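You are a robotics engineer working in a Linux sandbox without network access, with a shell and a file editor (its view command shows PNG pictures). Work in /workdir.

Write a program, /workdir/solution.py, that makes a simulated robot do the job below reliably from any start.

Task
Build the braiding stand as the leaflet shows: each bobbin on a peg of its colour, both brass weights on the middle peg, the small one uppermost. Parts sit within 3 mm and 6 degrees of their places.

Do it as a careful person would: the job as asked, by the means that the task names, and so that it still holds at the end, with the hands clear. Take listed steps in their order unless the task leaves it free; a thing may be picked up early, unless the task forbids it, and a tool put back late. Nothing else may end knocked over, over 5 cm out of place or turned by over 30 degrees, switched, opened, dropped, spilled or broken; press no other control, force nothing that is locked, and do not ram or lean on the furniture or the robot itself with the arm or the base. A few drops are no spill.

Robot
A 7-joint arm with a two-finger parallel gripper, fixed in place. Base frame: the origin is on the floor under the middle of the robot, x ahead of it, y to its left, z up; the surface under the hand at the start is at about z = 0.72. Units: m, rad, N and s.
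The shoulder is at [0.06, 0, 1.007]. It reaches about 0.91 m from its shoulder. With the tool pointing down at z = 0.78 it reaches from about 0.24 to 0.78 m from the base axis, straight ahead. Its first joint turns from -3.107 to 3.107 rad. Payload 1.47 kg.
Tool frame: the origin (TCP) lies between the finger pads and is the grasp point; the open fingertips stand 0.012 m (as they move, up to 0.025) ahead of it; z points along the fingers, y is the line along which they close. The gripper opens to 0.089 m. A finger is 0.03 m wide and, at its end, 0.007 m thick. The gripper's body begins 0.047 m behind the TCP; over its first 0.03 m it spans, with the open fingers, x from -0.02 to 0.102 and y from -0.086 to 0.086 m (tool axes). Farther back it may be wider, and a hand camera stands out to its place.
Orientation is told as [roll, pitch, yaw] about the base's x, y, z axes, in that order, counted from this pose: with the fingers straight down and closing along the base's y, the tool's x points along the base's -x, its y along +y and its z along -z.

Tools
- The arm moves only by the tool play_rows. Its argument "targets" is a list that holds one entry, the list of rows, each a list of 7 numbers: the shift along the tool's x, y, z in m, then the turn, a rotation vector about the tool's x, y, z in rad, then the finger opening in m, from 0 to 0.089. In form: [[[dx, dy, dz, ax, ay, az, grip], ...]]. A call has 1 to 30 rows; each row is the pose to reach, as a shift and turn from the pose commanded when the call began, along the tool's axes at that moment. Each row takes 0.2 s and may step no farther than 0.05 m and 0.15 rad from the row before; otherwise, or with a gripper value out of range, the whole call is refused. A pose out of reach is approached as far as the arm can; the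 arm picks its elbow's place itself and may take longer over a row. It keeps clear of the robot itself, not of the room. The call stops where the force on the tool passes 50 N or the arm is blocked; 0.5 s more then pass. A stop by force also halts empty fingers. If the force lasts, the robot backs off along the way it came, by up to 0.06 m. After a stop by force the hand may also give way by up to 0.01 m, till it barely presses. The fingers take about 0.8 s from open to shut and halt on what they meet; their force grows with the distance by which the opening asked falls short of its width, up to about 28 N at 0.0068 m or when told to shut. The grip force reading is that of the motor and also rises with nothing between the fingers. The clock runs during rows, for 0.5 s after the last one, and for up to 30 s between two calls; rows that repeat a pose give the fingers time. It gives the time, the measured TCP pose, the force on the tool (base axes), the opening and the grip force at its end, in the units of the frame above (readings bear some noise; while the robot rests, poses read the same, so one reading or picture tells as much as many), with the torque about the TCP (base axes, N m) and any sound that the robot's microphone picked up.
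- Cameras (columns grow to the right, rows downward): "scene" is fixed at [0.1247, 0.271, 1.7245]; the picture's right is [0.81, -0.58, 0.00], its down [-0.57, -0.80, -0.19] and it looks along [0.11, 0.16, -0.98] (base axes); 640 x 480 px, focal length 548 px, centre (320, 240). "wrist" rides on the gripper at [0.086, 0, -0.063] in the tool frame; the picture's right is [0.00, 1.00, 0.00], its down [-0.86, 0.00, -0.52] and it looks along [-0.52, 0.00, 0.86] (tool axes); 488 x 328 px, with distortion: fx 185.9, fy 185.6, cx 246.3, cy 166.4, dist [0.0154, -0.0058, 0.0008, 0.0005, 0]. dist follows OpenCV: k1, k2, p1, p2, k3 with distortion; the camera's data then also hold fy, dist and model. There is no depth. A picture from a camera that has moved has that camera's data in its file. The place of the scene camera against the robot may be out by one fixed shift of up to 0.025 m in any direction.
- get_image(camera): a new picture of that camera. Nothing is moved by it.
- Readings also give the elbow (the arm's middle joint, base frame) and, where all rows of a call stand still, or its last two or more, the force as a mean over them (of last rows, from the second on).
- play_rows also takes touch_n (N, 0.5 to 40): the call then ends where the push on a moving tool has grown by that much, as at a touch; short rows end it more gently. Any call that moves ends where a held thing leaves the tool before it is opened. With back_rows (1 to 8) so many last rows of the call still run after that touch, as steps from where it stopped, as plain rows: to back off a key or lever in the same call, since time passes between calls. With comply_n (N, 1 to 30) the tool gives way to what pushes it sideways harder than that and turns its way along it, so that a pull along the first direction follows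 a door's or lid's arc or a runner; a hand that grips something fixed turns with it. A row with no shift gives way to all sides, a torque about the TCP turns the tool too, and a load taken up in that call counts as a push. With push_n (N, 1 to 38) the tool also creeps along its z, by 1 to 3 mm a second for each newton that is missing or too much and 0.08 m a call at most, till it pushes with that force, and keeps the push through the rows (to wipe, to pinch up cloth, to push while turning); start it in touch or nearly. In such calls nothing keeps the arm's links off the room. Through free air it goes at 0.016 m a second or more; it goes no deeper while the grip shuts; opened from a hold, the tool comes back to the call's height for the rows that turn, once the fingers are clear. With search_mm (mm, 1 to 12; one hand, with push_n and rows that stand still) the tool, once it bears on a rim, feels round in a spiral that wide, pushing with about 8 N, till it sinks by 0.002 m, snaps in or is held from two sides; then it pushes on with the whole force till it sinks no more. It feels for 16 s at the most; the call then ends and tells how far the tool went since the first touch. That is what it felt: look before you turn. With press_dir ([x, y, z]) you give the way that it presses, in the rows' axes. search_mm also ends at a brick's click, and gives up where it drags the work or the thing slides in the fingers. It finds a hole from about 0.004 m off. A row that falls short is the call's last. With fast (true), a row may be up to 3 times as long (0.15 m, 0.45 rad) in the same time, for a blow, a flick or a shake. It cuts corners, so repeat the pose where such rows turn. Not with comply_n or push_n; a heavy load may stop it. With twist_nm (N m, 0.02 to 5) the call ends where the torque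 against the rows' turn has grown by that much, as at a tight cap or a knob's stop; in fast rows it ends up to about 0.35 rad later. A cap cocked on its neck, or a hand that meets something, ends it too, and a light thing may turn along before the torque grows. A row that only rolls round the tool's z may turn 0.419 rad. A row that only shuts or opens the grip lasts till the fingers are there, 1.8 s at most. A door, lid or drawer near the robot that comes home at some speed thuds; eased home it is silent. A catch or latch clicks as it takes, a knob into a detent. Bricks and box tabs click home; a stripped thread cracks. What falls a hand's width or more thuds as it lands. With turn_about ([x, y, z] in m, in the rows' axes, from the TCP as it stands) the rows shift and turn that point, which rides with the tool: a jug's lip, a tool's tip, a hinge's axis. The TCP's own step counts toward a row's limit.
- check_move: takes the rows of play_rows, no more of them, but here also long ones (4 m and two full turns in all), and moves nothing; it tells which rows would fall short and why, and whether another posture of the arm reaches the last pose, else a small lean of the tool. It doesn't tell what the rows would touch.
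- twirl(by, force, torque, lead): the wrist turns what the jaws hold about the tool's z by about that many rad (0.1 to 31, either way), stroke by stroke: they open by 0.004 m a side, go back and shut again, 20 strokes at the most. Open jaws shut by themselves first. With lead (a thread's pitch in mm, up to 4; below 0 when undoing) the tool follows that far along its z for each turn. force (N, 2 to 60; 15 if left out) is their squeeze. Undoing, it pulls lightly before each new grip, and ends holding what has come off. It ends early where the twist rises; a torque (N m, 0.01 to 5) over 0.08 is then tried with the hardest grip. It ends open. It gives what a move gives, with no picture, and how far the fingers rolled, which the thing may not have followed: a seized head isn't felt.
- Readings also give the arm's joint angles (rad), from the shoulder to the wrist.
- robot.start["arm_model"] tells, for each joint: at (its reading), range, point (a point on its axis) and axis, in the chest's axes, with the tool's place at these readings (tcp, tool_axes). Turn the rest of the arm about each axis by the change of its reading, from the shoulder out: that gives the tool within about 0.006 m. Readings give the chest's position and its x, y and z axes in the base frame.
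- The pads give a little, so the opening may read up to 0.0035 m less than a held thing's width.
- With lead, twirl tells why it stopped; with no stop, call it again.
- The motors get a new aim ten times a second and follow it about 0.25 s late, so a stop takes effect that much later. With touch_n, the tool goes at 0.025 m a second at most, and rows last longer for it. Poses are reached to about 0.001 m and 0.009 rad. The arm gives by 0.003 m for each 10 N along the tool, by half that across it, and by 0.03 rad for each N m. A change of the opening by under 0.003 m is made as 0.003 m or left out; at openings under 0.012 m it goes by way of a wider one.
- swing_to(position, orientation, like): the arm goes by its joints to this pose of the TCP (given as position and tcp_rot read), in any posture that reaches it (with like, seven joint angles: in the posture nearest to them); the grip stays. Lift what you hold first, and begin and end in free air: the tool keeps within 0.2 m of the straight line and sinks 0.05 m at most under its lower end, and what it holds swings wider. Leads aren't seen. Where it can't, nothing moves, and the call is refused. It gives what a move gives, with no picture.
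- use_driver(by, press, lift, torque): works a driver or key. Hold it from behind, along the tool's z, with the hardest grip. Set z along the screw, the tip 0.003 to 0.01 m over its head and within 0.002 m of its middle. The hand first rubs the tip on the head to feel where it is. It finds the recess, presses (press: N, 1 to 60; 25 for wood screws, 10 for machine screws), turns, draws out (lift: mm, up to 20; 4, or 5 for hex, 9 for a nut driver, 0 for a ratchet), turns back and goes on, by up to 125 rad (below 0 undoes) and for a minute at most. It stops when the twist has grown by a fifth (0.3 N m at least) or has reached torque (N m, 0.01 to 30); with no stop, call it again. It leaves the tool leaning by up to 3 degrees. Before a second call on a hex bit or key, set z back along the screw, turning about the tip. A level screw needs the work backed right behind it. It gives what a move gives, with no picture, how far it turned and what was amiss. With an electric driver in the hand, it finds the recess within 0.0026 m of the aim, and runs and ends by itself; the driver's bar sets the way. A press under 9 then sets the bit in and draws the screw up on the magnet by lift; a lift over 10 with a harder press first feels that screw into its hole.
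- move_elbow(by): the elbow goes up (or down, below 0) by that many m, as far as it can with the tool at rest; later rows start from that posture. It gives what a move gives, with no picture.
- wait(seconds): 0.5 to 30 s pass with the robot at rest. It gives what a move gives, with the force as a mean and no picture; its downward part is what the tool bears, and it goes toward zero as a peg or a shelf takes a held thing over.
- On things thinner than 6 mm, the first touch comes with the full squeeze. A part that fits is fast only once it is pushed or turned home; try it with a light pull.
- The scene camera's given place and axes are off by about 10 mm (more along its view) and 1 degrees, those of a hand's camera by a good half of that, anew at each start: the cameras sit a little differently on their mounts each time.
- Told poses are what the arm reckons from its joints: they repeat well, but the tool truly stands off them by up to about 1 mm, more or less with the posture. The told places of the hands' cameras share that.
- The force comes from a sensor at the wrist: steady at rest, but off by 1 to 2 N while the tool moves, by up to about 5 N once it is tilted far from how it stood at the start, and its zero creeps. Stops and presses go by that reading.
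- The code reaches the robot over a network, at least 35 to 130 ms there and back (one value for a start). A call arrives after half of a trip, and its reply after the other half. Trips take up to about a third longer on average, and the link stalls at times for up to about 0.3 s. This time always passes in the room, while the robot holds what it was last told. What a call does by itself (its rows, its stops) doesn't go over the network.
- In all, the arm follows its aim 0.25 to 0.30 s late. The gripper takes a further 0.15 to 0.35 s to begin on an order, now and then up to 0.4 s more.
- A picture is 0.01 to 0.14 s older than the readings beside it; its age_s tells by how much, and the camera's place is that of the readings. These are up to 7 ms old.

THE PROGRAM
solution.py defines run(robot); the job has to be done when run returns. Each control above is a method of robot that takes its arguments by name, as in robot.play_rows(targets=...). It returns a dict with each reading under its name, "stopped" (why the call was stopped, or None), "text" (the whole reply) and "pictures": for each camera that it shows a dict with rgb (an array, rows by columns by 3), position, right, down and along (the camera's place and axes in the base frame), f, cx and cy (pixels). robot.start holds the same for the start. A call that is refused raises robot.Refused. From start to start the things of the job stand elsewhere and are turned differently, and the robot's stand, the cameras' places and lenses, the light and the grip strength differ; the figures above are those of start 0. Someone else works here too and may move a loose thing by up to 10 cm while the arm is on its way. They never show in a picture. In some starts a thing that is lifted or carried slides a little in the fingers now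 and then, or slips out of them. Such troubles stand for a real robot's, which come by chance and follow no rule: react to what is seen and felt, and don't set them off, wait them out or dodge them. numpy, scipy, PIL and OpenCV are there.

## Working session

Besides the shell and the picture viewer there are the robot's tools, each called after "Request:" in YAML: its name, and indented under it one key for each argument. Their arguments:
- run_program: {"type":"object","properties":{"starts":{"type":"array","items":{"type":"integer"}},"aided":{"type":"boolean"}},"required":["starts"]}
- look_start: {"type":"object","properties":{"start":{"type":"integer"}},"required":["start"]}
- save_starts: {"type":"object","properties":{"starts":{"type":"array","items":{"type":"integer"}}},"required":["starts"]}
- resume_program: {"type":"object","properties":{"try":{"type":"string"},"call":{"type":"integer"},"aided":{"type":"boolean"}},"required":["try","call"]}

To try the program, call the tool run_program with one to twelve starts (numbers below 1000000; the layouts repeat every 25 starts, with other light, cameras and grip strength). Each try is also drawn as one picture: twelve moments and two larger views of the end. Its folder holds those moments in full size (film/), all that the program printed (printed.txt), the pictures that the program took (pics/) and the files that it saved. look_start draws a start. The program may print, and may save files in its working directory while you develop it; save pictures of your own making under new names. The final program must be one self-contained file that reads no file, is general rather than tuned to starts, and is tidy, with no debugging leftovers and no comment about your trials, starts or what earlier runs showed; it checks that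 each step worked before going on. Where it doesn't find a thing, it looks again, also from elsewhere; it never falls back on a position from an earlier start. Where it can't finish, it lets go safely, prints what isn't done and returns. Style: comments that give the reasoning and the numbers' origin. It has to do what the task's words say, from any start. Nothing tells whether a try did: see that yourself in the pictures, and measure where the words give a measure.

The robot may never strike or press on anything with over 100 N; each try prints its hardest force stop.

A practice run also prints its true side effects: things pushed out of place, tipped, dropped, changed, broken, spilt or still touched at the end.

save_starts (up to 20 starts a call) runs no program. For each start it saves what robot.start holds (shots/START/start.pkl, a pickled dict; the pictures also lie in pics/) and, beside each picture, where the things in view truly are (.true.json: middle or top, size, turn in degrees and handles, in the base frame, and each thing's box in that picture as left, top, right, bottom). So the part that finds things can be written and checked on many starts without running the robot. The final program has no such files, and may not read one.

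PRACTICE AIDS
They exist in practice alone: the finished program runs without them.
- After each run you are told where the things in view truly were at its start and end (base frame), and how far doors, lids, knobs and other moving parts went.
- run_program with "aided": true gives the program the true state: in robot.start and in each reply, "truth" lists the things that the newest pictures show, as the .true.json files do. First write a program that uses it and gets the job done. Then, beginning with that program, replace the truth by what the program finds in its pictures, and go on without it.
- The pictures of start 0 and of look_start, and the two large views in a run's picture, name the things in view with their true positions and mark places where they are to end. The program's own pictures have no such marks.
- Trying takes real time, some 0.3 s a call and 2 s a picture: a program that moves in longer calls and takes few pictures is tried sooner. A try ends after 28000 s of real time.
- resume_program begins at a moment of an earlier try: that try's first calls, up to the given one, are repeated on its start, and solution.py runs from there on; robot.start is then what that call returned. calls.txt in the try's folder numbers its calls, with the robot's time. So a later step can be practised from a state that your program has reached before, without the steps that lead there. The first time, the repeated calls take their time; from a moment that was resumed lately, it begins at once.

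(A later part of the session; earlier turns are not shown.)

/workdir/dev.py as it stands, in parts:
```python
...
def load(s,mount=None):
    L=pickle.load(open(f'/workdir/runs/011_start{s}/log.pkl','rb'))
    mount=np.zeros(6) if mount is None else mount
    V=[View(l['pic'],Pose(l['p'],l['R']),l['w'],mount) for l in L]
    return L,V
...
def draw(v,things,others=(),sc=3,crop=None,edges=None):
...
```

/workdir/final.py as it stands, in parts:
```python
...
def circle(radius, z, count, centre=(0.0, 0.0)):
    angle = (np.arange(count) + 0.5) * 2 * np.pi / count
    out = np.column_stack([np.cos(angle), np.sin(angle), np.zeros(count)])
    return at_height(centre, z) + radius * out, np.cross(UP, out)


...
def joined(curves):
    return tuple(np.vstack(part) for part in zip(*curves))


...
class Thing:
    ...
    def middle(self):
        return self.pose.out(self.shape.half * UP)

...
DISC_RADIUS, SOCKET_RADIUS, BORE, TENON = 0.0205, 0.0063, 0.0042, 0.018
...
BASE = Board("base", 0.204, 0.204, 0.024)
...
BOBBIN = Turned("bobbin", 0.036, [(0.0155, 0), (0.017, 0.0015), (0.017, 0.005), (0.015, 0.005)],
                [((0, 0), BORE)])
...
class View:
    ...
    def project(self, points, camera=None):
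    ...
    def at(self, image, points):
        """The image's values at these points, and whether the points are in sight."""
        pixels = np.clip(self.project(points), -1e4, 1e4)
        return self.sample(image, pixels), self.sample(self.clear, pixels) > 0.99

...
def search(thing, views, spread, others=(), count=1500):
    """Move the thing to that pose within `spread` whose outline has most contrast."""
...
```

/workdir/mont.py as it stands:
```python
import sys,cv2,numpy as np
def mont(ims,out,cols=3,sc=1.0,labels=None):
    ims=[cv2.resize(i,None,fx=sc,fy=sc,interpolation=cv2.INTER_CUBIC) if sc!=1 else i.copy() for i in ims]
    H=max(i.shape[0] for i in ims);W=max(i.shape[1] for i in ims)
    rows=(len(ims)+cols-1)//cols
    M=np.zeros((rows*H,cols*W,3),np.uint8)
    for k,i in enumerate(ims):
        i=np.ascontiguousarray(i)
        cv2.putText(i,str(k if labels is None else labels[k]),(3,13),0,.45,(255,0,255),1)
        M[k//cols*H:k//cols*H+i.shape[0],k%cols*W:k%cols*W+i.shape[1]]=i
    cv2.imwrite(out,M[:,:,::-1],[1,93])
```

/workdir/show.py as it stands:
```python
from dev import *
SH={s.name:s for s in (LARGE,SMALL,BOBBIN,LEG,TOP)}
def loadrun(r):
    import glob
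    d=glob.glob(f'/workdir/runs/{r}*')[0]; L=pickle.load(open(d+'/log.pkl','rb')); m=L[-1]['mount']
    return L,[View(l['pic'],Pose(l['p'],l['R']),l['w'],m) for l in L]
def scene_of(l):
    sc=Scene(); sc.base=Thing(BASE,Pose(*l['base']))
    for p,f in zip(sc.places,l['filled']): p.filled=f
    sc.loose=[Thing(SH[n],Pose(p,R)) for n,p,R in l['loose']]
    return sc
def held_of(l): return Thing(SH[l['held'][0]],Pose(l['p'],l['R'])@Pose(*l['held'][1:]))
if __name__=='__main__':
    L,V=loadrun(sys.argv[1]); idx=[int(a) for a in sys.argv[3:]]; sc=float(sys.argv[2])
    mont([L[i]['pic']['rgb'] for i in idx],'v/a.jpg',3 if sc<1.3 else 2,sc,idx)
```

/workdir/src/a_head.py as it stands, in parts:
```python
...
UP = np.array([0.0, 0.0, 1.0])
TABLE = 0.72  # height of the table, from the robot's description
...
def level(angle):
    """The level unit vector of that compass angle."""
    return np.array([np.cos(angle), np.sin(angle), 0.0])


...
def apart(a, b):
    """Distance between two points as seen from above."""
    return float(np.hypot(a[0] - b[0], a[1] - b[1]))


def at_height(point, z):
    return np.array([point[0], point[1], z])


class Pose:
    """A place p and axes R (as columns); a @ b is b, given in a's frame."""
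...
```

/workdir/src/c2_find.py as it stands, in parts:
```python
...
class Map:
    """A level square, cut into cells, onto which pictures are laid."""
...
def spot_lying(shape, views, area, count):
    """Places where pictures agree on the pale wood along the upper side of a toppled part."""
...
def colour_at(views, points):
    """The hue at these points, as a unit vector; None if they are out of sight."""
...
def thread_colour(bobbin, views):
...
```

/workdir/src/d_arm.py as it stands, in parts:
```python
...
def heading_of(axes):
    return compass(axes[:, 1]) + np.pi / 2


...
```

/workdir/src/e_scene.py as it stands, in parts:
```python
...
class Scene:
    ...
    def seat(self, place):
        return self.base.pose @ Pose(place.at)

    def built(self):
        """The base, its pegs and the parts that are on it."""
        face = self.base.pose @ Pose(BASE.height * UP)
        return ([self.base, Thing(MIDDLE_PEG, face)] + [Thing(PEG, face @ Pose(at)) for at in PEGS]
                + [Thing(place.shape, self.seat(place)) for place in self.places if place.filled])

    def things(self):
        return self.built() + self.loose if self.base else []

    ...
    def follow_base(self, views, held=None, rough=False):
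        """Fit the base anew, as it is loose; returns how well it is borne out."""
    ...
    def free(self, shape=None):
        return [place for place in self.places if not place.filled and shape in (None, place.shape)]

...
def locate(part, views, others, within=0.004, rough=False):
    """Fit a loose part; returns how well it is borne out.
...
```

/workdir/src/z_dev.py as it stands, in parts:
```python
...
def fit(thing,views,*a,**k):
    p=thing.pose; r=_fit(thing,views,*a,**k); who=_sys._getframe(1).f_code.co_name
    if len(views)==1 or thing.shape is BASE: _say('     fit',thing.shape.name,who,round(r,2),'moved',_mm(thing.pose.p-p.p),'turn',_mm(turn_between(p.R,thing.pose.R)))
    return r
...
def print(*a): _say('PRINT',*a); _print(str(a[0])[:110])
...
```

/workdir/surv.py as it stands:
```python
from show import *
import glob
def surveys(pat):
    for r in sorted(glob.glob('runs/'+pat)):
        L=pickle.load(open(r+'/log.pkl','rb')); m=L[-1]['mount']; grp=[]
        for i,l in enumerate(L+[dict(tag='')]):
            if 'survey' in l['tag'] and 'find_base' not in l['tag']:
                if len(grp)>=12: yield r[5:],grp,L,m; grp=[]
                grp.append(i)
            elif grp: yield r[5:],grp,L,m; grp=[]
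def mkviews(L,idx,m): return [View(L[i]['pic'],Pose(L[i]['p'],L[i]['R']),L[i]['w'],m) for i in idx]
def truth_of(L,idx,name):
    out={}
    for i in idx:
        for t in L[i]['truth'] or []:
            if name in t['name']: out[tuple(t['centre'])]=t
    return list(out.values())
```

```bash
cd /workdir && cat > t23.py <<'E'
from surv import *
def ang(h): return np.degrees(np.arctan2(h@np.array([0,1,-1])/2**.5, h@np.array([2,-1,-1])/6**.5))
for r in sorted(glob.glob('runs/016*')):
    L,V=loadrun(r[5:]+'')
    if r.endswith('start1'): continue
    idx=[i for i,l in enumerate(L) if 'survey' in l['tag'] and 'find_base' not in l['tag']][:9]
    sc=scene_of(L[idx[-1]+1]); views=[V[i] for i in idx]
    out=[]
    for place in sc.free(BOBBIN):
        ring = sc.base.pose.out(circle(0.7 * DISC_RADIUS, BASE.height, 12, place.at)[0])
        out.append(round(ang(colour_at(views, lambda view: ring))))
    print(r,'discs',out)
    res={}
    for t in truth_of(L,idx,'bobbin'):
        b=Thing(BOBBIN,Pose(at_height(t['centre'],TABLE))); c=thread_colour(b,views)
        res.setdefault(t['name'].split()[0],[]).append('S%d'%ang(c))
    for i,l in enumerate(L):
        if l['tag'].startswith('look<follow') or l['tag']=='look<put':
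            ts=[t for t in l['truth'] if 'bobbin' in t['name'] and t['tilt']<5]
            if not ts: continue
            t=min(ts,key=lambda t:apart(t['centre'],l['p']))
            if apart(t['centre'],l['p'])<.02 and l['p'][2]>t['centre'][2]+.03:
                b=Thing(BOBBIN,Pose(np.array(t['centre'])-.018*UP)); c=thread_colour(b,[V[i]])
                res[t['name'].split()[0]].append(l['tag'][5]+('%d'%ang(c) if c is not None else '-')+'@%d'%i)
    for k,v in res.items(): print('   ',k,' '.join(v))
E
python t23.py
```

```text
runs/016_start10 discs [51, 50, -147, -147, 131, 131, 2, 2]
    red S5 S7 f15@39 p14@43 f13@54 p21@58
    yellow S49 S49 f49@44 p47@48 f49@49 p46@53
    blue S-147 S-147 f-148@29 p-76@33 f-151@34 p-146@38
    green S119 S108 f77@59
runs/016_start11 discs [137, 137, 1, 0, 53, 53, -149, -148]
    red S5 S4 f14@25 p10@29 f6@35 p5@39
    yellow S51 S53 f52@20 p48@24
    blue S-145 S-143
    green S100 S130 f90@30 p94@34
runs/016_start14 discs [-149, -148, 122, 121, 5, 5, 50, 51]
    red S11 S11 f12@63 p18@67 f19@68 p14@72
    yellow S49 S49 f49@20 p47@24 f51@30 f50@102 p47@106
    blue S-148 S-147 f-146@25 p-146@29 f-146@48 p-80@52
    green S108 S109 f69@53 p96@57 f102@58 p96@62
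runs/016_start15 discs [129, 130, 3, 3, 52, 51, -149, -148]
    red S5 S7 f23@34 p13@38 f13@59 p19@63
    yellow S49 S49 f50@54 p47@58 f51@64 p49@68
    blue S-149 S-147 f-139@29 p-129@33 f-127@39 p20@43
    green S114 S99 f110@44 p104@48 f121@49 p110@53
runs/016_start19 discs [125, 126, 6, 6, 52, 52, -151, -151]
    red S10 S9 f10@39 p22@43 f12@54 p16@58
    yellow S49 S51 f51@29 p50@33 f51@59 p49@63
    blue S-151 S-152 f-153@49 p-152@53 f-162@64 p-147@68
    green S106 S111 f76@34 p62@38 f118@44 p113@48
runs/016_start20 discs [124, 124, 5, 5, 51, 51, -148, -148]
    red S10 S11 f18@51 p23@55 f19@66 p15@70
    yellow S48 S47 f44@56 p43@60 f45@61 p43@65
    blue S-151 S-148 f-151@41 p-144@45 f31@46 p25@50
    green S117 S101 f92@31 p53@35 f105@36 p100@40
runs/016_start21 discs [51, 50, -147, -149, 124, 124, 4, 4]
    red S8 S9
    yellow S49 S51 f49@20 p47@24
    blue S-147 S-149
    green S98 S117 f83@25 p84@29
runs/016_start9 discs [143, 142, 0, 0, 53, 53, -148, -148]
    red S2 S2 f14@70 p-@74 f-@128 p-@132
    yellow S51 S52 f50@75 f50@86 p50@90 f51@91 p48@95
    blue S-148 S-147 f-@38 f-@60 p-@64 f-141@65 p-@69
    green S108 S128 f-@22 f-@33 p-@37 f115@123 p67@127
```

```bash
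cd /workdir && cat > t24.py <<'E'
from surv import *
ims=[];lab=[]
for r,ii in (('016_start20',(35,46,50)),('016_start15',(39,43)),('016_start19',(34,38)),('016_start10',(33,59)),('016_start9',(33,37,74))):
    L,V=loadrun(r)
    for i in ii:
        l=L[i]; ts=[t for t in l['truth'] if 'bobbin' in t['name']]
        t=min(ts,key=lambda t:apart(t['centre'],l['p']))
        b=Thing(BOBBIN,Pose(np.array(t['centre'])-.018*UP))
        ims.append(draw(V[i],[b],sc=3,crop=100)); lab.append(f"{r[9:]} {i} {t['name'][:5]}")
mont(ims,'v/a.jpg',4,1,lab)
E
python t24.py
```

```text
(no output)
```

View /workdir/v/a.jpg

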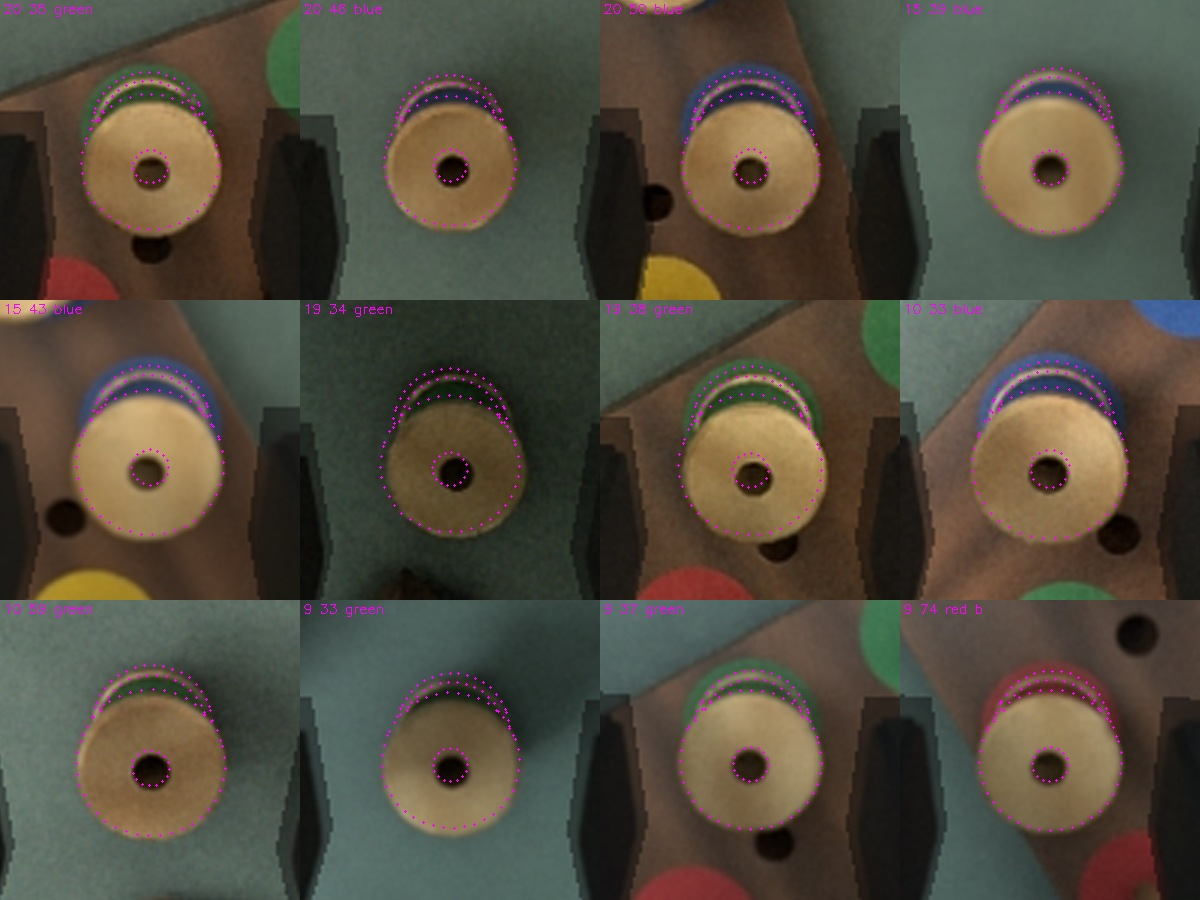

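```bash
cd /workdir && for s in 10 15 19 20; do grep -B8 "weight doesn't" runs/016_start$s/dev.txt | cut -c1-150; done; grep -h "fit.* sits" runs/016_*/dev.txt | awk '{n=$3; s=($4=="weight"?$6:$5); a[n]=a[n]" "s} END{for(k in a) print k,a[k]}'
```

```text
  80.5 #34 4 shift<press_home<put [429.0, 413.5, 799.8] F [-0.2, -0.3, -1.2] w 38.9 q6 0.21  
  83.9 #35 14 shift<press_home<put [429.1, 413.2, 772.9] F [-0.8, -1.0, 1.3] w 38.9 q6 0.15  
  83.9   == HOME True large weight calls 3 off [-0.0, 0.1, 0.1]
  85.1 #36 1 set_grip<release<put [429.0, 413.2, 772.1] F [-0.4, -0.3, 0.5] w 51.1 q6 0.15  
  86.9 #37 6 shift<release<put [428.9, 413.3, 821.7] F [0.2, -0.4, -0.3] w 51.1 q6 0.26  
  86.9 #38 PIC 14 look<put
  86.9      fit base follow_base 0.98 moved [0.1, -0.1, 0.0] turn [0.0, -0.0, 0.1]
  86.9      fit large weight sits 0.38 moved [0.5, -0.7, -0.0] turn [-0.0, -0.0, -0.0]
  86.9 PRINT Looking again: the large weight doesn't sit in its place
  82.0 #36 2 shift<press_home<put [441.4, 111.3, 803.2] F [0.3, -0.1, -1.2] w 38.5 q6 0.43  
  85.6 #37 15 shift<press_home<put [441.9, 111.7, 774.0] F [-1.4, -0.3, 2.0] w 38.5 q6 0.56  
  85.6   == HOME True large weight calls 4 off [-0.2, -0.2, -0.4]
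  86.9 #38 1 set_grip<release<put [442.0, 111.7, 773.2] F [-0.3, 0.0, 0.6] w 50.3 q6 0.56  
  88.7 #39 6 shift<release<put [441.9, 110.9, 823.8] F [0.4, 0.2, -0.3] w 50.3 q6 0.36  
  88.7 #40 PIC 14 look<put
  88.7      fit base follow_base 0.99 moved [-0.0, 0.1, 0.0] turn [0.0, -0.0, -0.2]
  88.7      fit large weight sits 0.36 moved [0.6, -0.1, -0.0] turn [0.0, -0.0, 0.0]
  88.7 PRINT Looking again: the large weight doesn't sit in its place
  74.6   == PRESS seat [479.6, -26.0, 744.0] tilt 0.4 twist 0.77
  79.1 #34 19 shift<press_home<put [474.7, -29.8, 773.7] F [-0.5, 0.4, 0.1] w 38.4 q6 0.09 STOP stopped in row 19: the force on the tool changed by as
  79.1   == HOME True large weight calls 1 off [0.1, -0.3, 0.6]
  80.3 #35 1 set_grip<release<put [474.7, -29.8, 773.7] F [-0.4, 0.0, -0.0] w 50.4 q6 0.09  
  82.1 #36 6 shift<release<put [475.6, -29.6, 823.6] F [-0.6, -0.1, -0.2] w 50.4 q6 0.28  
  82.1 #37 PIC 14 look<put
  82.1      fit base follow_base 0.8 moved [-0.0, -0.3, 0.0] turn [-0.0, 0.0, 0.5]
  82.1      fit large weight sits 0.44 moved [-0.4, -1.0, -0.0] turn [-0.0, -0.0, -0.0]
  82.1 PRINT Looking again: the large weight doesn't sit in its place
 121.4 #58 3 shift<press_home<put [443.3, 33.6, 809.7] F [0.4, -0.1, -0.1] w 28.1 q6 0.21  
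 124.8 #59 12 shift<press_home<put [443.6, 33.5, 787.5] F [0.3, -0.4, 1.2] w 28.1 q6 0.12 STOP stopped in row 12: the force on the tool changed by as 
 124.8   == HOME True small weight calls 2 off [-0.1, 0.1, -0.0]
 126.1 #60 1 set_grip<release<put [443.6, 33.4, 787.4] F [0.4, -0.3, 0.6] w 40.4 q6 0.12  
 127.9 #61 6 shift<release<put [443.7, 33.0, 837.4] F [0.4, 0.0, 0.2] w 40.4 q6 0.34  
 127.9 #62 PIC 21 look<put
 127.9      fit base follow_base 0.95 moved [-0.1, 0.1, 0.0] turn [-0.0, -0.0, 0.1]
 127.9      fit small weight sits 0.34 moved [-0.3, -0.4, -0.0] turn [-0.0, -0.0, -0.0]
 127.9 PRINT Looking again: the small weight doesn't sit in its place
small  0.63 0.5 0.53 0.5 0.5 0.34 0.6 0.55
leg  0.84 0.84 0.88 0.9 0.8 0.78 0.75 0.83 0.79 0.78 0.82 0.87 0.83 0.84 0.87 0.86 0.88 0.74 0.84 0.89
bobbin  0.83 0.73 0.75 0.66 0.63 0.78 0.63 0.86 0.85 0.88 0.57 0.75 0.82 0.82 0.7 0.76 0.81 0.7 0.89 0.84 0.91 0.82 0.79 0.65 0.85 0.69 0.67 0.8 0.75 0.73 0.79 0.76 0.56 0.75 0.8 0.75 0.77 0.85 0.81 0.67 0.69 0.65 0.62 0.69 0.89 0.8 0.7 0.85 0.62 0.63 0.78 0.6
large  0.38 0.53 0.61 0.36 0.44 0.63 0.48 0.59
top  0.88 0.85 0.81 0.83 0.87
```

```bash
cd /workdir && grep -E "STOCK|PICK|PRINT" runs/016_start14/dev.txt | sed -E "s/\('(leg|top)', [^)]*\),? ?//g" | cut -c1-250; grep -E "STOCK|PICK|PRINT" runs/016_start9/dev.txt | sed -E "s/\('(leg|top)', [^)]*\),? ?//g" | cut -c1-250
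```

```text
  41.1 STOCK [('bob', 0.511, -0.027), ('bob', 0.493, 0.475), ('bob', 0.55, 0.046), ('bob', 0.326, 0.177), ('bob', 0.434, 0.145), ('bob', 0.531, 0.24), ('bob', 0.596, 0.344), ('bob', 0.645, 0.117), ('lar', 0.192, 0.287), ('sma', 0.455, 0.229)]
  41.1 ==== PICK large weight [192.2, 286.8, 720.0] r 0.32
  98.6 ==== PICK small weight [455.2, 229.5, 720.0] r 0.46
 123.3 ==== PICK bobbin [492.8, 474.8, 720.0] r 0.64
 147.6 ==== PICK bobbin [596.2, 344.3, 720.0] r 0.64
 172.4 ==== PICK bobbin [644.5, 116.7, 720.0] r 0.6
 186.1 PRINT Looking again: stopped in row 4: the held thing left the tool
 223.8 STOCK [('bob', 0.55, 0.046), ('bob', 0.512, -0.027), ('bob', 0.326, 0.177), ('bob', 0.434, 0.145), ('bob', 0.531, 0.241)]
 251.6 STOCK [('bob', 0.512, -0.027), ('bob', 0.326, 0.178), ('bob', 0.55, 0.047), ('bob', 0.434, 0.145), ('bob', 0.531, 0.241)]
 298.1 STOCK [('bob', 0.512, -0.026), ('bob', 0.326, 0.177), ('bob', 0.434, 0.145), ('bob', 0.55, 0.047), ('bob', 0.531, 0.241)]
 298.1 ==== PICK bobbin [530.8, 240.8, 720.0] r 0.53
 360.5 ==== PICK bobbin [550.1, 47.2, 720.0] r 0.49
 391.9 ==== PICK bobbin [511.7, -26.4, 720.0] r 0.45
 420.4 ==== PICK bobbin [434.3, 145.0, 720.0] r 0.4
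 453.6 ==== PICK bobbin [326.4, 177.5, 720.0] r 0.32
 479.7 PRINT Looking again: no bobbin is in sight
 518.0 STOCK []
 543.2 STOCK []
 575.3 STOCK []
 575.3 PRINT Looking again: no bobbin is in sight
 638.7 STOCK []
 664.3 STOCK [('bobL', 0.647, 0.151, 0.737)]
 664.3 ==== PICK bobbin [645.6, 133.5, 737.0] r 0.6
 708.6 ==== PICK bobbin [594.4, 343.3, 720.0] r 0.64
 737.3 ==== PICK leg [306.9, 525.7, 728.0] r 0.58
 762.5 ==== PICK leg [351.9, 565.7, 728.0] r 0.64
 787.1 ==== PICK leg [261.1, 576.3, 728.0] r 0.61
 810.8 ==== PICK leg [306.2, 616.2, 728.0] r 0.66
 836.5 ==== PICK top [148.1, 512.2, 734.1] r 0.52
 871.3 PRINT The stand is built.
  49.1 STOCK [('bob', 0.615, -0.381), ('bob', 0.335, -0.209), ('bob', 0.737, -0.267), ('bob', 0.473, -0.197), ('bob', 0.389, -0.359), ('bob', 0.595, -0.143), ('bob', 0.523, -0.307), ('bob', 0.631, -0.218), ('lar', 0.395, -0.191), ('sma', 0.364, -0.28
  49.1 ==== PICK large weight [395.3, -190.7, 720.0] r 0.39
  89.0 ==== PICK small weight [363.6, -282.9, 720.0] r 0.41
 116.2 ==== PICK bobbin [736.7, -267.0, 720.0] r 0.73
 127.4 PRINT Looking again: no free place suits this bobbin
 171.5 STOCK [('bob', 0.335, -0.209), ('bob', 0.615, -0.381), ('bob', 0.473, -0.197), ('bob', 0.595, -0.143), ('bob', 0.389, -0.359), ('bob', 0.524, -0.307), ('bob', 0.737, -0.268), ('bob', 0.631, -0.218)]
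 171.5 ==== PICK bobbin [737.0, -267.9, 720.0] r 0.73
 218.3 ==== PICK bobbin [614.8, -380.7, 720.0] r 0.67
 232.5 PRINT Looking again: stopped in row 7: the held thing left the tool
 276.8 STOCK [('bob', 0.335, -0.209), ('bobL', 0.608, -0.332, 0.737), ('bob', 0.389, -0.359), ('bob', 0.473, -0.197), ('bob', 0.595, -0.144), ('bob', 0.524, -0.307), ('bob', 0.631, -0.218)]
 276.8 ==== PICK bobbin [601.1, -348.6, 737.0] r 0.64
 318.6 PRINT Looking again: stopped in row 17: the held thing left the tool
 357.4 STOCK [('bob', 0.335, -0.209), ('bob', 0.473, -0.197), ('bobL', 0.688, -0.306, 0.737), ('bob', 0.595, -0.143), ('bob', 0.389, -0.359), ('bob', 0.524, -0.307), ('bob', 0.631, -0.218)]
 357.4 ==== PICK bobbin [674.3, -316.7, 737.0] r 0.69
 406.9 ==== PICK bobbin [733.9, -266.4, 720.0] r 0.72
 431.3 ==== PICK bobbin [631.0, -217.5, 720.0] r 0.61
 453.8 ==== PICK bobbin [523.6, -307.0, 720.0] r 0.56
 479.2 ==== PICK bobbin [595.1, -143.4, 720.0] r 0.55
 486.6 PRINT Looking again: the bobbin is not where it was
 524.0 STOCK [('bob', 0.335, -0.209), ('bob', 0.389, -0.359), ('bob', 0.473, -0.197), ('bob', 0.595, -0.143)]
 524.0 ==== PICK bobbin [595.1, -143.5, 720.0] r 0.55
 563.5 ==== PICK bobbin [388.7, -359.0, 720.0] r 0.49
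 588.6 PRINT Looking again: no free place suits this bobbin
 626.4 STOCK [('bob', 0.335, -0.209), ('bob', 0.473, -0.197)]
 626.4 PRINT Looking again: no free place suits this bobbin
 671.5 STOCK [('bob', 0.335, -0.208), ('bob', 0.473, -0.197)]
 671.5 PRINT Looking again: no free place suits this bobbin
 717.1 STOCK [('bob', 0.335, -0.209), ('bob', 0.473, -0.197)]
 717.1 ==== PICK bobbin [472.9, -196.9, 720.0] r 0.46
 752.6 ==== PICK bobbin [335.2, -208.6, 720.0] r 0.35
 786.1 ==== PICK leg [539.9, 177.4, 728.0] r 0.51
 811.5 ==== PICK leg [599.9, 173.3, 728.0] r 0.57
 834.0 ==== PICK leg [544.7, 245.2, 728.0] r 0.54
 858.1 ==== PICK leg [604.8, 240.9, 728.0] r 0.6
 881.9 ==== PICK top [370.3, 224.7, 734.2] r 0.38
 912.5 PRINT The stand is built.
```

```bash
cd /workdir && grep -B12 "not where it was" runs/016_start9/dev.txt | cut -c1-170; grep -B12 "left the tool" runs/016_start9/dev.txt | tail -14| cut -c1-200; grep -A14 "PICK" runs/016_start10/dev.txt | tail -16 | cut -c1-200; cat > t24.py <<'E'
from surv import *
ims=[];lab=[]
for r,ii,k in (('016_start10',(14,),0),('016_start15',(14,),0),('016_start19',(14,),0),('016_start11',(14,),0),('016_start20',(21,),1),('016_start11',(19,),1)):
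    L,V=loadrun(r)
    for i in ii:
        l=L[i]; sc=scene_of(l); b=Thing(sc.places[k].shape,sc.seat(sc.places[k]))
        ims.append(draw(V[i],[b],sc.built(),sc=5,crop=80)); lab.append(f"{r[9:]} {i}")
mont(ims,'v/a.jpg',3,1,lab)
E
python t24.py
```

```text
 479.2 #228 6 shift<release<put [368.9, 0.4, 823.6] F [-0.9, 0.4, -1.2] w 44.4 q6 0.67  
 479.2 #229 PIC 74 look<put
 479.2      fit base follow_base 0.92 moved [-0.5, 0.7, 0.0] turn [0.0, -0.0, -1.3]
 479.2      fit bobbin sits 0.85 moved [0.1, -0.0, -0.0] turn [0.0, -0.0, 0.0]
 479.2 ==== PICK bobbin [595.1, -143.4, 720.0] r 0.55
 483.2 #230 17 travel<pick [597.9, -144.0, 803.1] F [0.1, 0.0, -0.3] w 52.4 q [2.0, -0.6, -2.2, 2.1, -0.9, 0.6, 0.5]  
 483.2 #231 PIC 75 look<follow<pick
 483.2      fit bobbin locate 0.82 moved [0.1, 0.2, -0.0] turn [0.0, -0.0, -0.0]
 484.1 #232 1 reach<pick [595.6, -143.6, 798.4] F [0.2, 0.0, -0.3] w 52.0 q6 0.56  
 486.6 #233 5 shift<pick [595.1, -143.3, 748.8] F [0.0, -0.1, -0.4] w 52.0 q6 0.48  
 486.6 #234 PIC 76 look<follow<pick
 486.6      fit bobbin locate 0.39 moved [-0.2, 0.5, 0.0] turn [0.0, 0.0, -0.0]
 486.6 PRINT Looking again: the bobbin is not where it was
 276.8      fit base follow_base 0.87 moved [-0.1, 0.8, 0.0] turn [-0.0, 0.0, 0.3]
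 276.8 STOCK [('top', 0.37, 0.225), ('leg', 0.54, 0.177), ('leg', 0.545, 0.245), ('leg', 0.6, 0.173), ('leg', 0.605, 0.241), ('bob', 0.335, -0.209), ('bobL', 0.608, -0.332, 0.737), ('bob', 0.389, -0.3
 276.8 ==== PICK bobbin [601.1, -348.6, 737.0] r 0.64
 297.4 #140 30 travel<pick [584.6, -261.3, 990.1] F [0.2, 0.0, -0.2] w 52.0 q [2.2, -0.6, -2.5, 1.3, -0.2, 1.5, 0.9]  
 301.4 #141 16 travel<pick [606.6, -336.6, 804.3] F [-0.6, 0.2, -1.2] w 52.0 q [2.1, -0.9, -2.6, 1.3, -0.1, 1.1, 1.4]  
 301.4 #142 PIC 49 look<follow<pick<stand_up
 301.4      fit bobbin locate 0.62 moved [-0.7, -1.0, 0.0] turn [-0.0, 0.0, 18.1]
 302.3 #143 1 reach<pick<stand_up [605.9, -333.6, 799.7] F [-0.5, 0.1, -0.9] w 52.0 q6 1.06  
 304.9 #144 6 shift<pick<stand_up [606.0, -333.5, 749.4] F [-0.7, 0.0, -0.8] w 52.0 q6 0.98  
 306.7 #145 1 set_grip<pick<stand_up [605.9, -333.4, 749.5] F [-0.8, 0.1, -0.8] w 33.5 q6 0.98  
 308.1 #146 4 shift<pick<stand_up [606.2, -333.7, 794.1] F [-0.7, -0.2, -1.7] w 33.2 q6 1.06  
 314.8 #147 30 travel<set_down<stand_up [685.2, -296.4, 934.1] F [-1.1, -0.6, -1.8] w 33.2 q [1.9, -0.6, -2.3, 1.8, -0.8, 0.2, 0.2]  
 318.6 #148 19 travel<set_down<stand_up [724.8, -274.4, 847.0] F [-3.5, 1.0, -3.0] w 0.0 q [1.7, -1.8, -1.6, 1.3, -0.6, 0.8, -1.3] STOP stopped in row 17: the held thing left the tool; the commanded p
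 318.6 PRINT Looking again: stopped in row 17: the held thing left the tool
 638.5 #288 PIC 102 look<view_from<survey
 641.8 #289 13 travel<view_from<survey [118.8, 445.1, 1029.8] F [-0.6, -0.1, -0.3] w 88.8 q [-1.2, 0.5, 2.6, 2.5, -0.5, 0.6, 0.3]  
--
 664.8 ==== PICK bobbin [485.5, 103.5, 737.0] r 0.44
 695.6 #303 30 travel<pick [507.5, 117.8, 911.0] F [-0.2, -0.8, -0.1] w 52.2 q [-2.1, -0.7, 2.1, 1.6, 0.3, 1.6, -0.6]  
 697.0 #304 4 travel<pick [507.8, 117.3, 805.8] F [-0.4, -0.4, -0.3] w 52.2 q [-2.1, -0.8, 2.2, 1.7, 0.4, 1.4, -0.6]  
 697.0 #305 PIC 110 look<follow<pick<stand_up
 697.0      fit bobbin locate 0.83 moved [0.3, -0.5, 0.0] turn [0.0, -0.0, -0.1]
 697.9 #306 1 reach<pick<stand_up [506.4, 118.4, 801.0] F [-0.4, -0.3, 0.0] w 52.2 q6 1.43  
 700.1 #307 6 shift<pick<stand_up [507.2, 118.5, 771.8] F [-0.6, -0.2, 0.2] w 52.2 q6 1.38 STOP stopped in row 5: the force on the tool changed by as much as was aske 
 700.1 PRINT Looking again: the fingers met something beside the bobbin
 701.5 #308 1 set_grip<release<put_back<withdraw [506.1, 118.5, 771.9] F [-0.3, -0.4, -0.1] w 64.0 q6 1.38  
 703.3 #309 6 shift<release<put_back<withdraw [506.7, 118.5, 821.9] F [-0.4, -0.3, 0.0] w 64.0 q6 1.47  
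 705.3 #310 7 shift<rise_to<<lambda><withdraw [506.4, 117.9, 1029.9] F [-0.2, -0.3, -0.2] w 64.0 q6 1.95  
 705.3 PRINT Not fitted: 2 x bobbin, 4 x leg, 1 x top
 705.3 REAL 934 CPU 168
```

View /workdir/v/a.jpg

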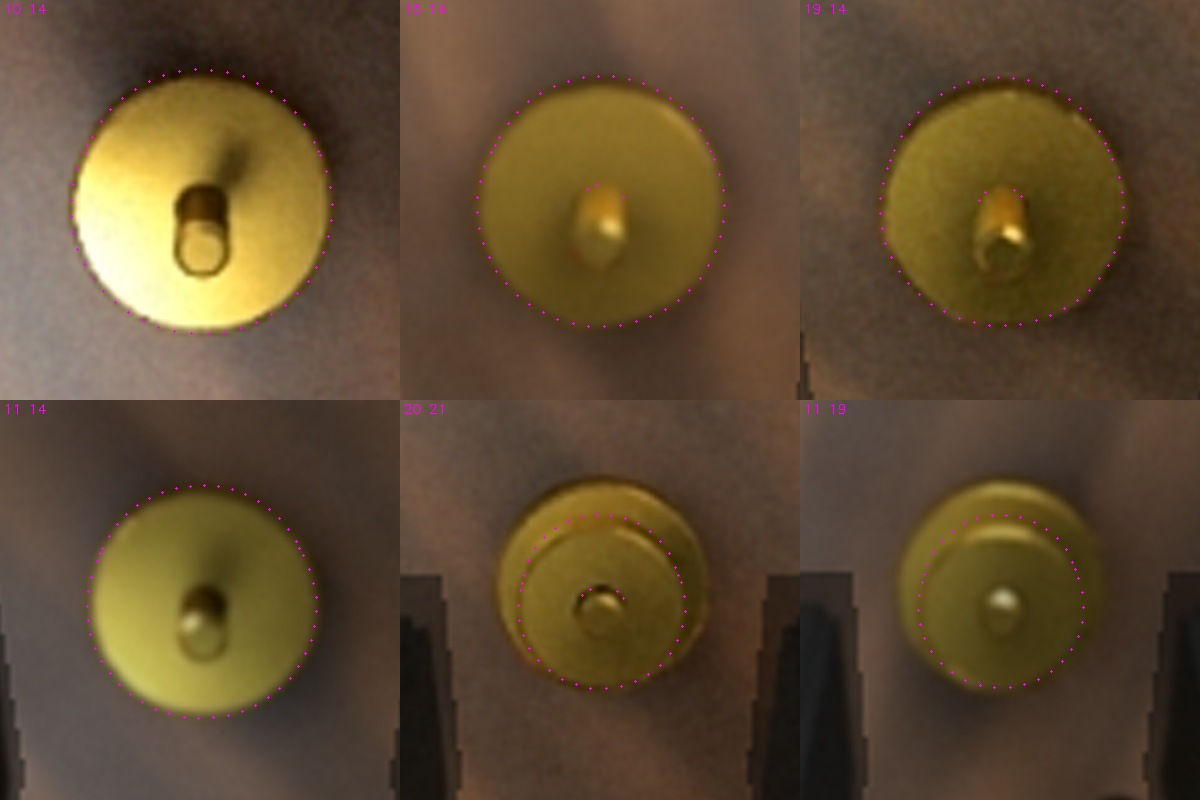

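```bash
cd /workdir && cat t21.py; cat > t25.py <<'E'
from surv import *
r=sys.argv[1]
L,V=loadrun(r)
grp=[];G=[]
for i,l in enumerate(L+[dict(tag='')]):
    if 'survey' in l['tag'] and 'find_base' not in l['tag']:
        if len(grp)>=16: G.append(grp); grp=[]
        grp.append(i)
    elif grp: G.append(grp); grp=[]
print(G)
first=[V[i] for i in G[0]]
for g in G[1:]:
    ts=[t for t in truth_of(L,g,'bobbin') if t['tilt']>45]
    if not ts: continue
    t=ts[-1]; print('truth',[(x['centre'],x['tilt']) for x in ts])
    for n in (9,12,16):
        if n>len(g): break
        views=[V[i] for i in g[:n]]; sc=scene_of(L[g[-1]]); sc.first_views=first; sc.loose=[x for x in sc.loose if x.shape is not BOBBIN]
        c=spot_lying(BOBBIN,views,Map(sc.base.pose.p,.54,.002),40)
        for k,p in enumerate(c):
            if apart(p.middle(),t['centre'])<.015:
                d=p.middle()-t['centre']
                s=locate(p,views,sc.things(),rough=True)
                print(n,'rank',k,np.round(d*1e3),'share',round(s,2),np.round((p.middle()-t['centre'])*1e3),'first',round(locate(replace(p),first,()),2))
                break
        else: print(n,'none')
ims=[cv2.getRectSubPix(V[i].rgb.astype(np.uint8),(60,60),tuple(map(float,V[i].project(np.array(t['centre']))))) for i in G[1]]
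mont(ims,'v/a.jpg',6,3,G[1])
E
python t25.py 016_start14
```

```text
from surv import *
import time
NM={'top':'top','leg':' leg','bobbin':'bobbin','large weight':'large','small weight':'small'}
_d=distinct; last={}
def distinct2(f):
    k=_d(f)
    if k: last[k[0][1].shape.name]=k
    return k
import dev; dev.distinct=distinct2
for pat in sys.argv[1:]:
  done=set()
  for r,g,L,m in surveys(pat):
    if 'start11' in r and r in done: continue
    l=L[min(g[-1]+1,len(L)-1)]; key=(r,tuple(l['filled']))
    if key in done: continue
    done.add(key); done.add(r); V=mkviews(L,g[:9],m); sc=scene_of(l); last.clear(); t0=time.time(); sc.take_stock(V); out=[]
    for n,k in last.items():
        T=truth_of(L,g,NM[n]); w=len(sc.free(SH[n])); o=[]
        e=[min([np.linalg.norm(t['centre']-p.middle()) for t in T]+[9])*1e3 for s,p in k]
        good=[s for (s,p),d in zip(k[:w],e) if d<5]; bad=[(s,p.lies(),d) for (s,p),d in zip(k,e) if d>=5]
        out.append('%s %d/%d%s min%.2f e%.0f f%.2f%s'%(n[:3],len(good),w,'L'*sum(p.lies() for s,p in k[:w]),min(good+[9]),max([d for d in e[:w] if d<5]+[0]),bad[0][0] if bad else 0,'L' if bad and bad[0][1] else ''))
    print(r[2:].replace('start',''),len(V),'%.0fs'%(time.time()-t0),' | '.join(out),flush=True)
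[[1, 2, 3, 4, 5, 6, 7, 8, 9], [32, 33, 34, 35, 36, 37, 38, 39, 40, 41, 42, 43, 44, 45, 46, 47], [73, 74, 75, 76, 77, 78, 79, 80, 81, 82, 83, 84, 85, 86, 87, 88], [89, 90, 91, 92, 93, 94, 95, 96, 97, 98, 99, 100]]
truth [([0.645, 0.152, 0.737], 90)]
9 rank 13 [ 0. -2.  0.] share 0.55 [ 2. -1.  0.] first 0.14
12 rank 14 [-2. -0.  0.] share 0.5 [ 2. -1.  0.] first 0.14
16 rank 11 [-2. -0.  0.] share 0.51 [ 2. -1.  0.] first 0.14
truth [([0.645, 0.152, 0.737], 90)]
9 rank 17 [-6. -0.  0.] share 0.54 [ 2. -1.  0.] first 0.14
12 rank 10 [ 0. -0.  0.] share 0.46 [ 2. -1.  0.] first 0.14
16 rank 9 [-2. -0.  0.] share 0.5 [ 2. -1.  0.] first 0.14
truth [([0.645, 0.152, 0.737], 90)]
9 rank 14 [ 2. -0.  0.] share 0.57 [ 2. -1.  0.] first 0.14
12 rank 9 [-4. -0.  0.] share 0.54 [ 2. -1.  0.] first 0.14
```

View /workdir/v/a.jpg

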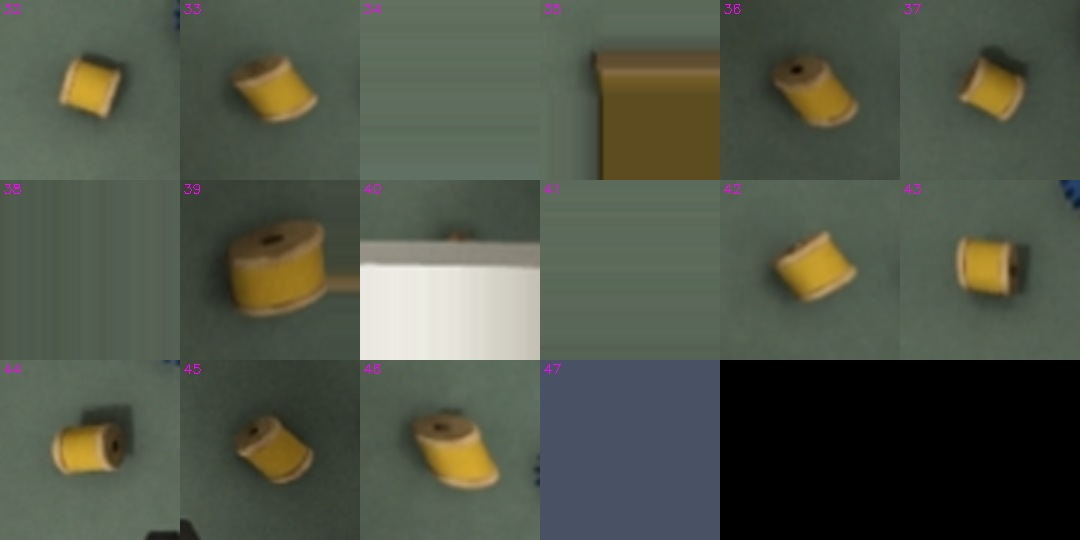

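```bash
cd /workdir && cat > t24.py <<'E'
from surv import *
ims=[];lab=[]
for r,ii in (('016_start14',(37,39,43,101)),('016_start10',(61,64,70,110)),('016_start9',(41,44,49,59))):
    L,V=loadrun(r)
    t=[t for t in truth_of(L,ii,'bobbin') if t['tilt']>45][0]
    views=[V[i] for i in ii[:3]]
    b=spot_lying(BOBBIN,views,Map(at_height(t['centre'],TABLE),.04,.002),1)[0]; print(locate(b,views,(),rough=True))
    for i in ii:
        c=replace(b); s=locate(c,[V[i]],())
        ims.append(draw(V[i],[c],sc=5 ,crop=60)); lab.append(f"{r[9:]} {i} {s:.2f}")
mont(ims,'v/a.jpg',4,1,lab)
E
python t24.py
```

```text
0.4061624649859944
0.24696356275303644
0.6177285318559557
```

View /workdir/v/a.jpg

```text
read_image /workdir/v/a.jpg failed: ret.returncode=1, ret.stderr=b'convert: the picture is 9760x4920 pixels; each side may be at most 4096\n'
```

```bash
cd /workdir && sed -i 's/        ims.append(draw(V\[i\],\[c\],sc=5 ,crop=60))/        ims.append(cv2.resize(draw(V[i],[c],sc=5 ,crop=60),(300,300)))/; s/(37,39,43,101)/(37,36,43,101)/; s/(61,64,70,110)/(63,64,68,110)/' t24.py && python t24.py
```

```text
0.47696476964769646Traceback (most recent call last):
  File "/workdir/t24.py", line 7, in <module>
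    b=spot_lying(BOBBIN,views,Map(at_height(t['centre'],TABLE),.04,.002),1)[0]; print(locate(b,views,(),rough=True))
      ~~~~~~~~~~~~~~~~~~~~~~~~~~~~~~~~~~~~~~~~~~~~~~~~~~~~~~~~~~~~~~~~~~~~~^^^
IndexError: list index out of range
```

View /workdir/v/a.jpg

```text
read_image /workdir/v/a.jpg failed: ret.returncode=1, ret.stderr=b'convert: the picture is 9760x4920 pixels; each side may be at most 4096\n'
```

```bash
cd /workdir && cat > t24.py <<'E'
from surv import *
ims=[];lab=[]
for r,rng in (('016_start14',range(32,48)),('016_start10',range(61,72)),('016_start9',range(40,50))):
    L,V=loadrun(r)
    t=[t for t in truth_of(L,rng,'bobbin') if t['tilt']>45][0]
    ii=[i for i in rng if V[i].at(V[i].clear,np.array([t['centre']]))[1][0]]
    views=[V[i] for i in ii]
    b=spot_lying(BOBBIN,views,Map(at_height(t['centre'],TABLE),.04,.002),1)[0]; print(locate(b,views,(),rough=True))
    for i in sorted(ii,key=lambda i:np.linalg.norm(V[i].camera.p-t['centre']))[:4]:
        c=replace(b); s=locate(c,[V[i]],())
        ims.append(cv2.resize(draw(V[i],[c],sc=6 ,crop=50),(300,300))); lab.append(f"{r[9:]} {i} {s:.2f}")
mont(ims,'v/a.jpg',4,1,lab)
E
python t24.py
```

```text
0.5082236842105263
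0.28343949044585987
0.597953216374269
```

View /workdir/v/a.jpg

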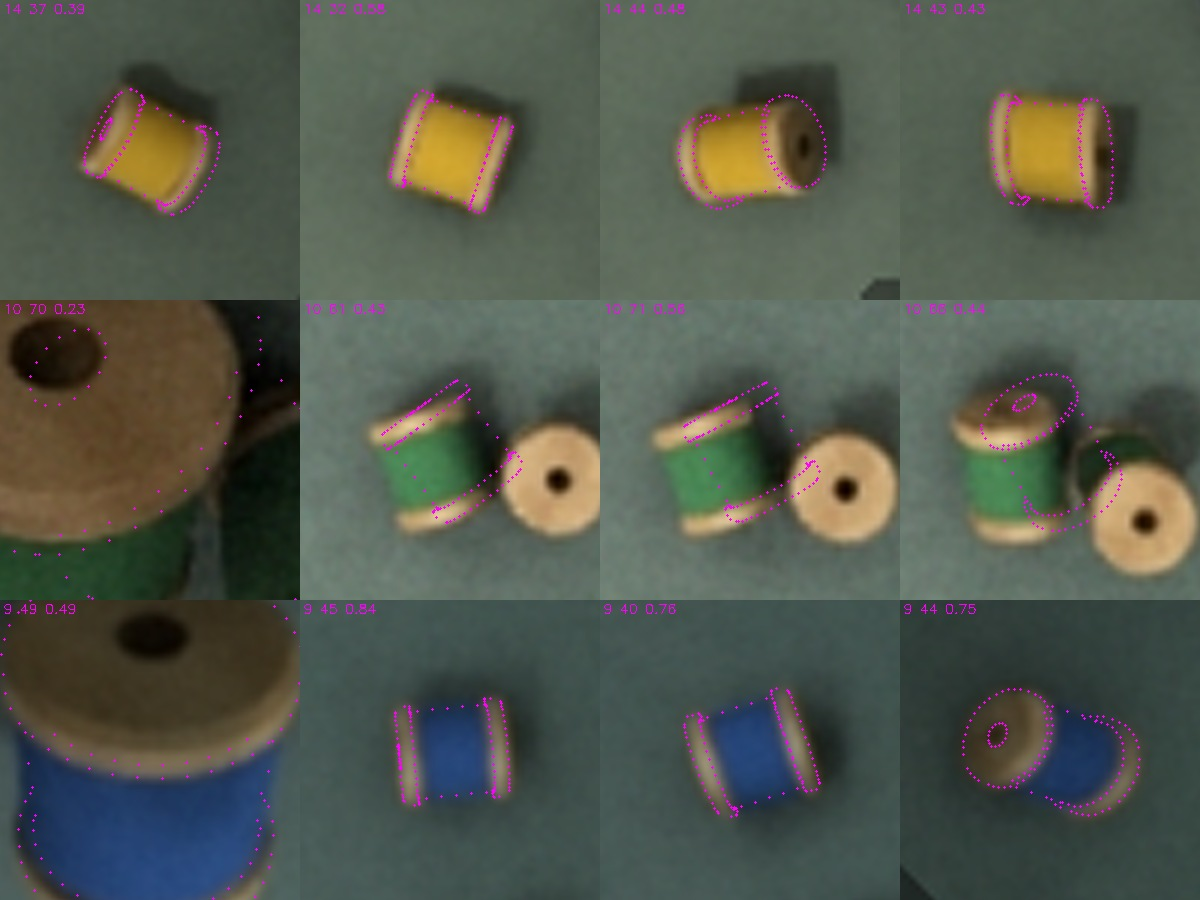

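```bash
cd /workdir && cat > t26.py <<'E'
from surv import *
import dev
class Rim(Turned):
    def outline(self,eye):
        p,t=circle(self.radius-self.inset,self.height-self.drop,48)
        k=(p*eye)[:,:2].sum(1)>self.radius**2
        return joined([super().outline(eye),(p[k],t[k])])
def rim(s,inset,drop):
    r=Rim(s.name,s.height,[tuple(x) for x in s.profile[:2]],s.holes); r.inset=inset; r.drop=drop; return r
res={}
for r in sorted(glob.glob('runs/01[46]_*')):
    L=pickle.load(open(r+'/log.pkl','rb')); m=L[-1]['mount']
    for i,l in enumerate(L):
        if l['tag']=='look<put' and sum(l['filled'])<2:
            k=sum(l['filled']); v=mkviews(L,[i],m)[0]; sc=scene_of(l); pl=sc.places[k]
            sc.follow_base([v],Thing(pl.shape,sc.seat(pl))); seat=sc.seat(pl)
            for nm,sh in (('old',pl.shape),('rim0',rim(pl.shape,0,.0008)),('rim1',rim(pl.shape,.0004,.0004)),('rim2',rim(pl.shape,.0008,0))):
                b=Thing(sh,seat); s=fit(b,[v],[.002,.002,0,0,0,0],sc.built()); d=b.pose.p-seat.p; h=level(heading_of(v.tool.R))
                res.setdefault((k,nm),[]).append((s,d@h*1e3,d@np.cross(UP,h)*1e3))
for k,v in sorted(res.items()):
    v=np.array(v); print(k,len(v),'share',v[:,0].min().round(2),v[:,0].mean().round(2),'along',v[:,1].mean().round(2),v[:,1].std().round(2),'side',v[:,2].mean().round(2),v[:,2].std().round(2))
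E
python t26.py
```

```text
(0, 'old') 8 share 0.36 0.5 along 0.17 0.49 side -0.37 0.27
(0, 'rim0') 8 share 0.44 0.55 along -0.03 0.31 side -0.18 0.44
(0, 'rim1') 8 share 0.49 0.64 along 0.39 0.3 side -0.14 0.3
(0, 'rim2') 8 share 0.52 0.61 along 0.6 0.3 side -0.13 0.14
(1, 'old') 8 share 0.34 0.52 along -0.46 0.66 side 0.39 0.34
(1, 'rim0') 8 share 0.47 0.59 along 0.04 0.37 side 0.4 0.34
(1, 'rim1') 8 share 0.53 0.6 along 0.27 0.53 side 0.36 0.23
(1, 'rim2') 8 share 0.4 0.51 along 0.3 0.38 side 0.14 0.34
```

```bash
cd /workdir && cat > t27.py <<'E'
from surv import *
class Rim(Turned):
    def outline(self,eye):
        out=[super().outline(eye)]
        for z,sg in ((self.height-self.drop,1),(self.drop,-1)):
            p,t=circle(self.radius-self.inset,z,40)
            k=((p*eye)[:,:2].sum(1)>self.radius**2)&((eye[2]-z)*sg>0)
            out.append((p[k],t[k]))
        return joined(out)
def rim(s,inset,drop):
    r=Rim(s.name,s.height,[tuple(x) for x in s.profile[:4]],s.holes); r.inset=inset; r.drop=drop; return r
res={}
SHS=(('old',BOBBIN),('rim0',rim(BOBBIN,0,.0015)),('rim1',rim(BOBBIN,.0007,.0007)),('rim2',rim(BOBBIN,.0015,0)))
for r in sorted(glob.glob('runs/016_*')):
    L=pickle.load(open(r+'/log.pkl','rb')); m=L[-1]['mount']
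    for i,l in enumerate(L):
        if l['tag']=='look<put' and 2<=sum(l['filled'])<10:
            v=mkviews(L,[i],m)[0]; sc=scene_of(l); pl=min(sc.places,key=lambda p:apart(sc.seat(p).p,l['p']))
            sc.follow_base([v],Thing(pl.shape,sc.seat(pl))); seat=sc.seat(pl)
            for nm,sh in SHS:
                b=Thing(sh,seat); s=fit(b,[v],[.002,.002,0,0,0,0],sc.built()); d=b.pose.p-seat.p; h=level(heading_of(v.tool.R))
                res.setdefault(('seat',nm),[]).append((s,d@h*1e3,d@np.cross(UP,h)*1e3))
        if l['tag'].startswith('look<follow<pick') and L[i-1]['tag']==l['tag'] and 2<=sum(l['filled'])<10:
            v=mkviews(L,[i],m)[0]; sc=scene_of(l); p=min(sc.loose,key=lambda p:apart(p.pose.p,l['p']))
            for nm,sh in SHS:
                b=Thing(sh,p.pose); s=locate(b,[v],[],.003); d=b.pose.p-p.pose.p; h=level(heading_of(v.tool.R))
                res.setdefault(('second',nm),[]).append((s,d@h*1e3,d@np.cross(UP,h)*1e3))
for k,v in sorted(res.items()):
    v=np.array(v); print(k,len(v),'share',np.sort(v[:,0])[:3].round(2),v[:,0].mean().round(2),'along',v[:,1].mean().round(2),v[:,1].std().round(2),'side',v[:,2].mean().round(2),v[:,2].std().round(2))
for r,rng in (('016_start14',range(32,48)),('016_start10',range(61,70)),('016_start9',range(40,49))):
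    L,V=loadrun(r)
    t=[t for t in truth_of(L,rng,'bobbin') if t['tilt']>45][0]
    views=[V[i] for i in rng]
    b=spot_lying(BOBBIN,views,Map(at_height(t['centre'],TABLE),.04,.002),1)[0]
    for nm,sh in SHS:
        c=replace(b,shape=sh); search(c,views,[0,.012,.005,.25,0,0],count=3000); s=fit(c,views,[0, 0.003, 0.003, 0.1, 0, 0],(),(3,2,1.5)); print(r,nm,round(s,2),np.round((c.middle()-t['centre'])*1e3,1))
E
python t27.py
```

```text
('seat', 'old') 52 share [0.56 0.57 0.6 ] 0.75 along -0.38 0.31 side 0.06 0.3
('seat', 'rim0') 52 share [0.57 0.58 0.6 ] 0.75 along -0.27 0.33 side 0.06 0.3
('seat', 'rim1') 52 share [0.46 0.49 0.54] 0.66 along -0.35 0.32 side 0.09 0.3
('seat', 'rim2') 52 share [0.57 0.59 0.6 ] 0.71 along -0.36 0.31 side 0.05 0.29
('second', 'old') 57 share [0.39 0.43 0.44] 0.6 along -0.28 0.27 side -0.16 0.25
('second', 'rim0') 57 share [0.48 0.49 0.5 ] 0.61 along -0.19 0.25 side -0.15 0.25
('second', 'rim1') 57 share [0.35 0.38 0.38] 0.52 along -0.28 0.27 side -0.15 0.25
('second', 'rim2') 57 share [0.41 0.46 0.48] 0.61 along -0.25 0.25 side -0.17 0.25
016_start14 old 0.51 [ 1.8 -1.   0. ]
016_start14 rim0 0.5 [ 1.8 -0.8  0. ]
016_start14 rim1 0.56 [ 1.7 -0.4  0. ]
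016_start14 rim2 0.56 [ 1.7 -0.7  0. ]
016_start10 old 0.73 [ 0.6 -0.3  0. ]
016_start10 rim0 0.64 [ 0.6 -0.4  0. ]
016_start10 rim1 0.7 [ 0.7 -0.3  0. ]
016_start10 rim2 0.74 [ 0.7 -0.4  0. ]
016_start9 old 0.65 [ 1.  -0.9  0. ]
016_start9 rim0 0.61 [ 1.  -1.1  0. ]
016_start9 rim1 0.63 [ 1.  -0.8  0. ]
016_start9 rim2 0.66 [ 1.  -0.7  0. ]
```

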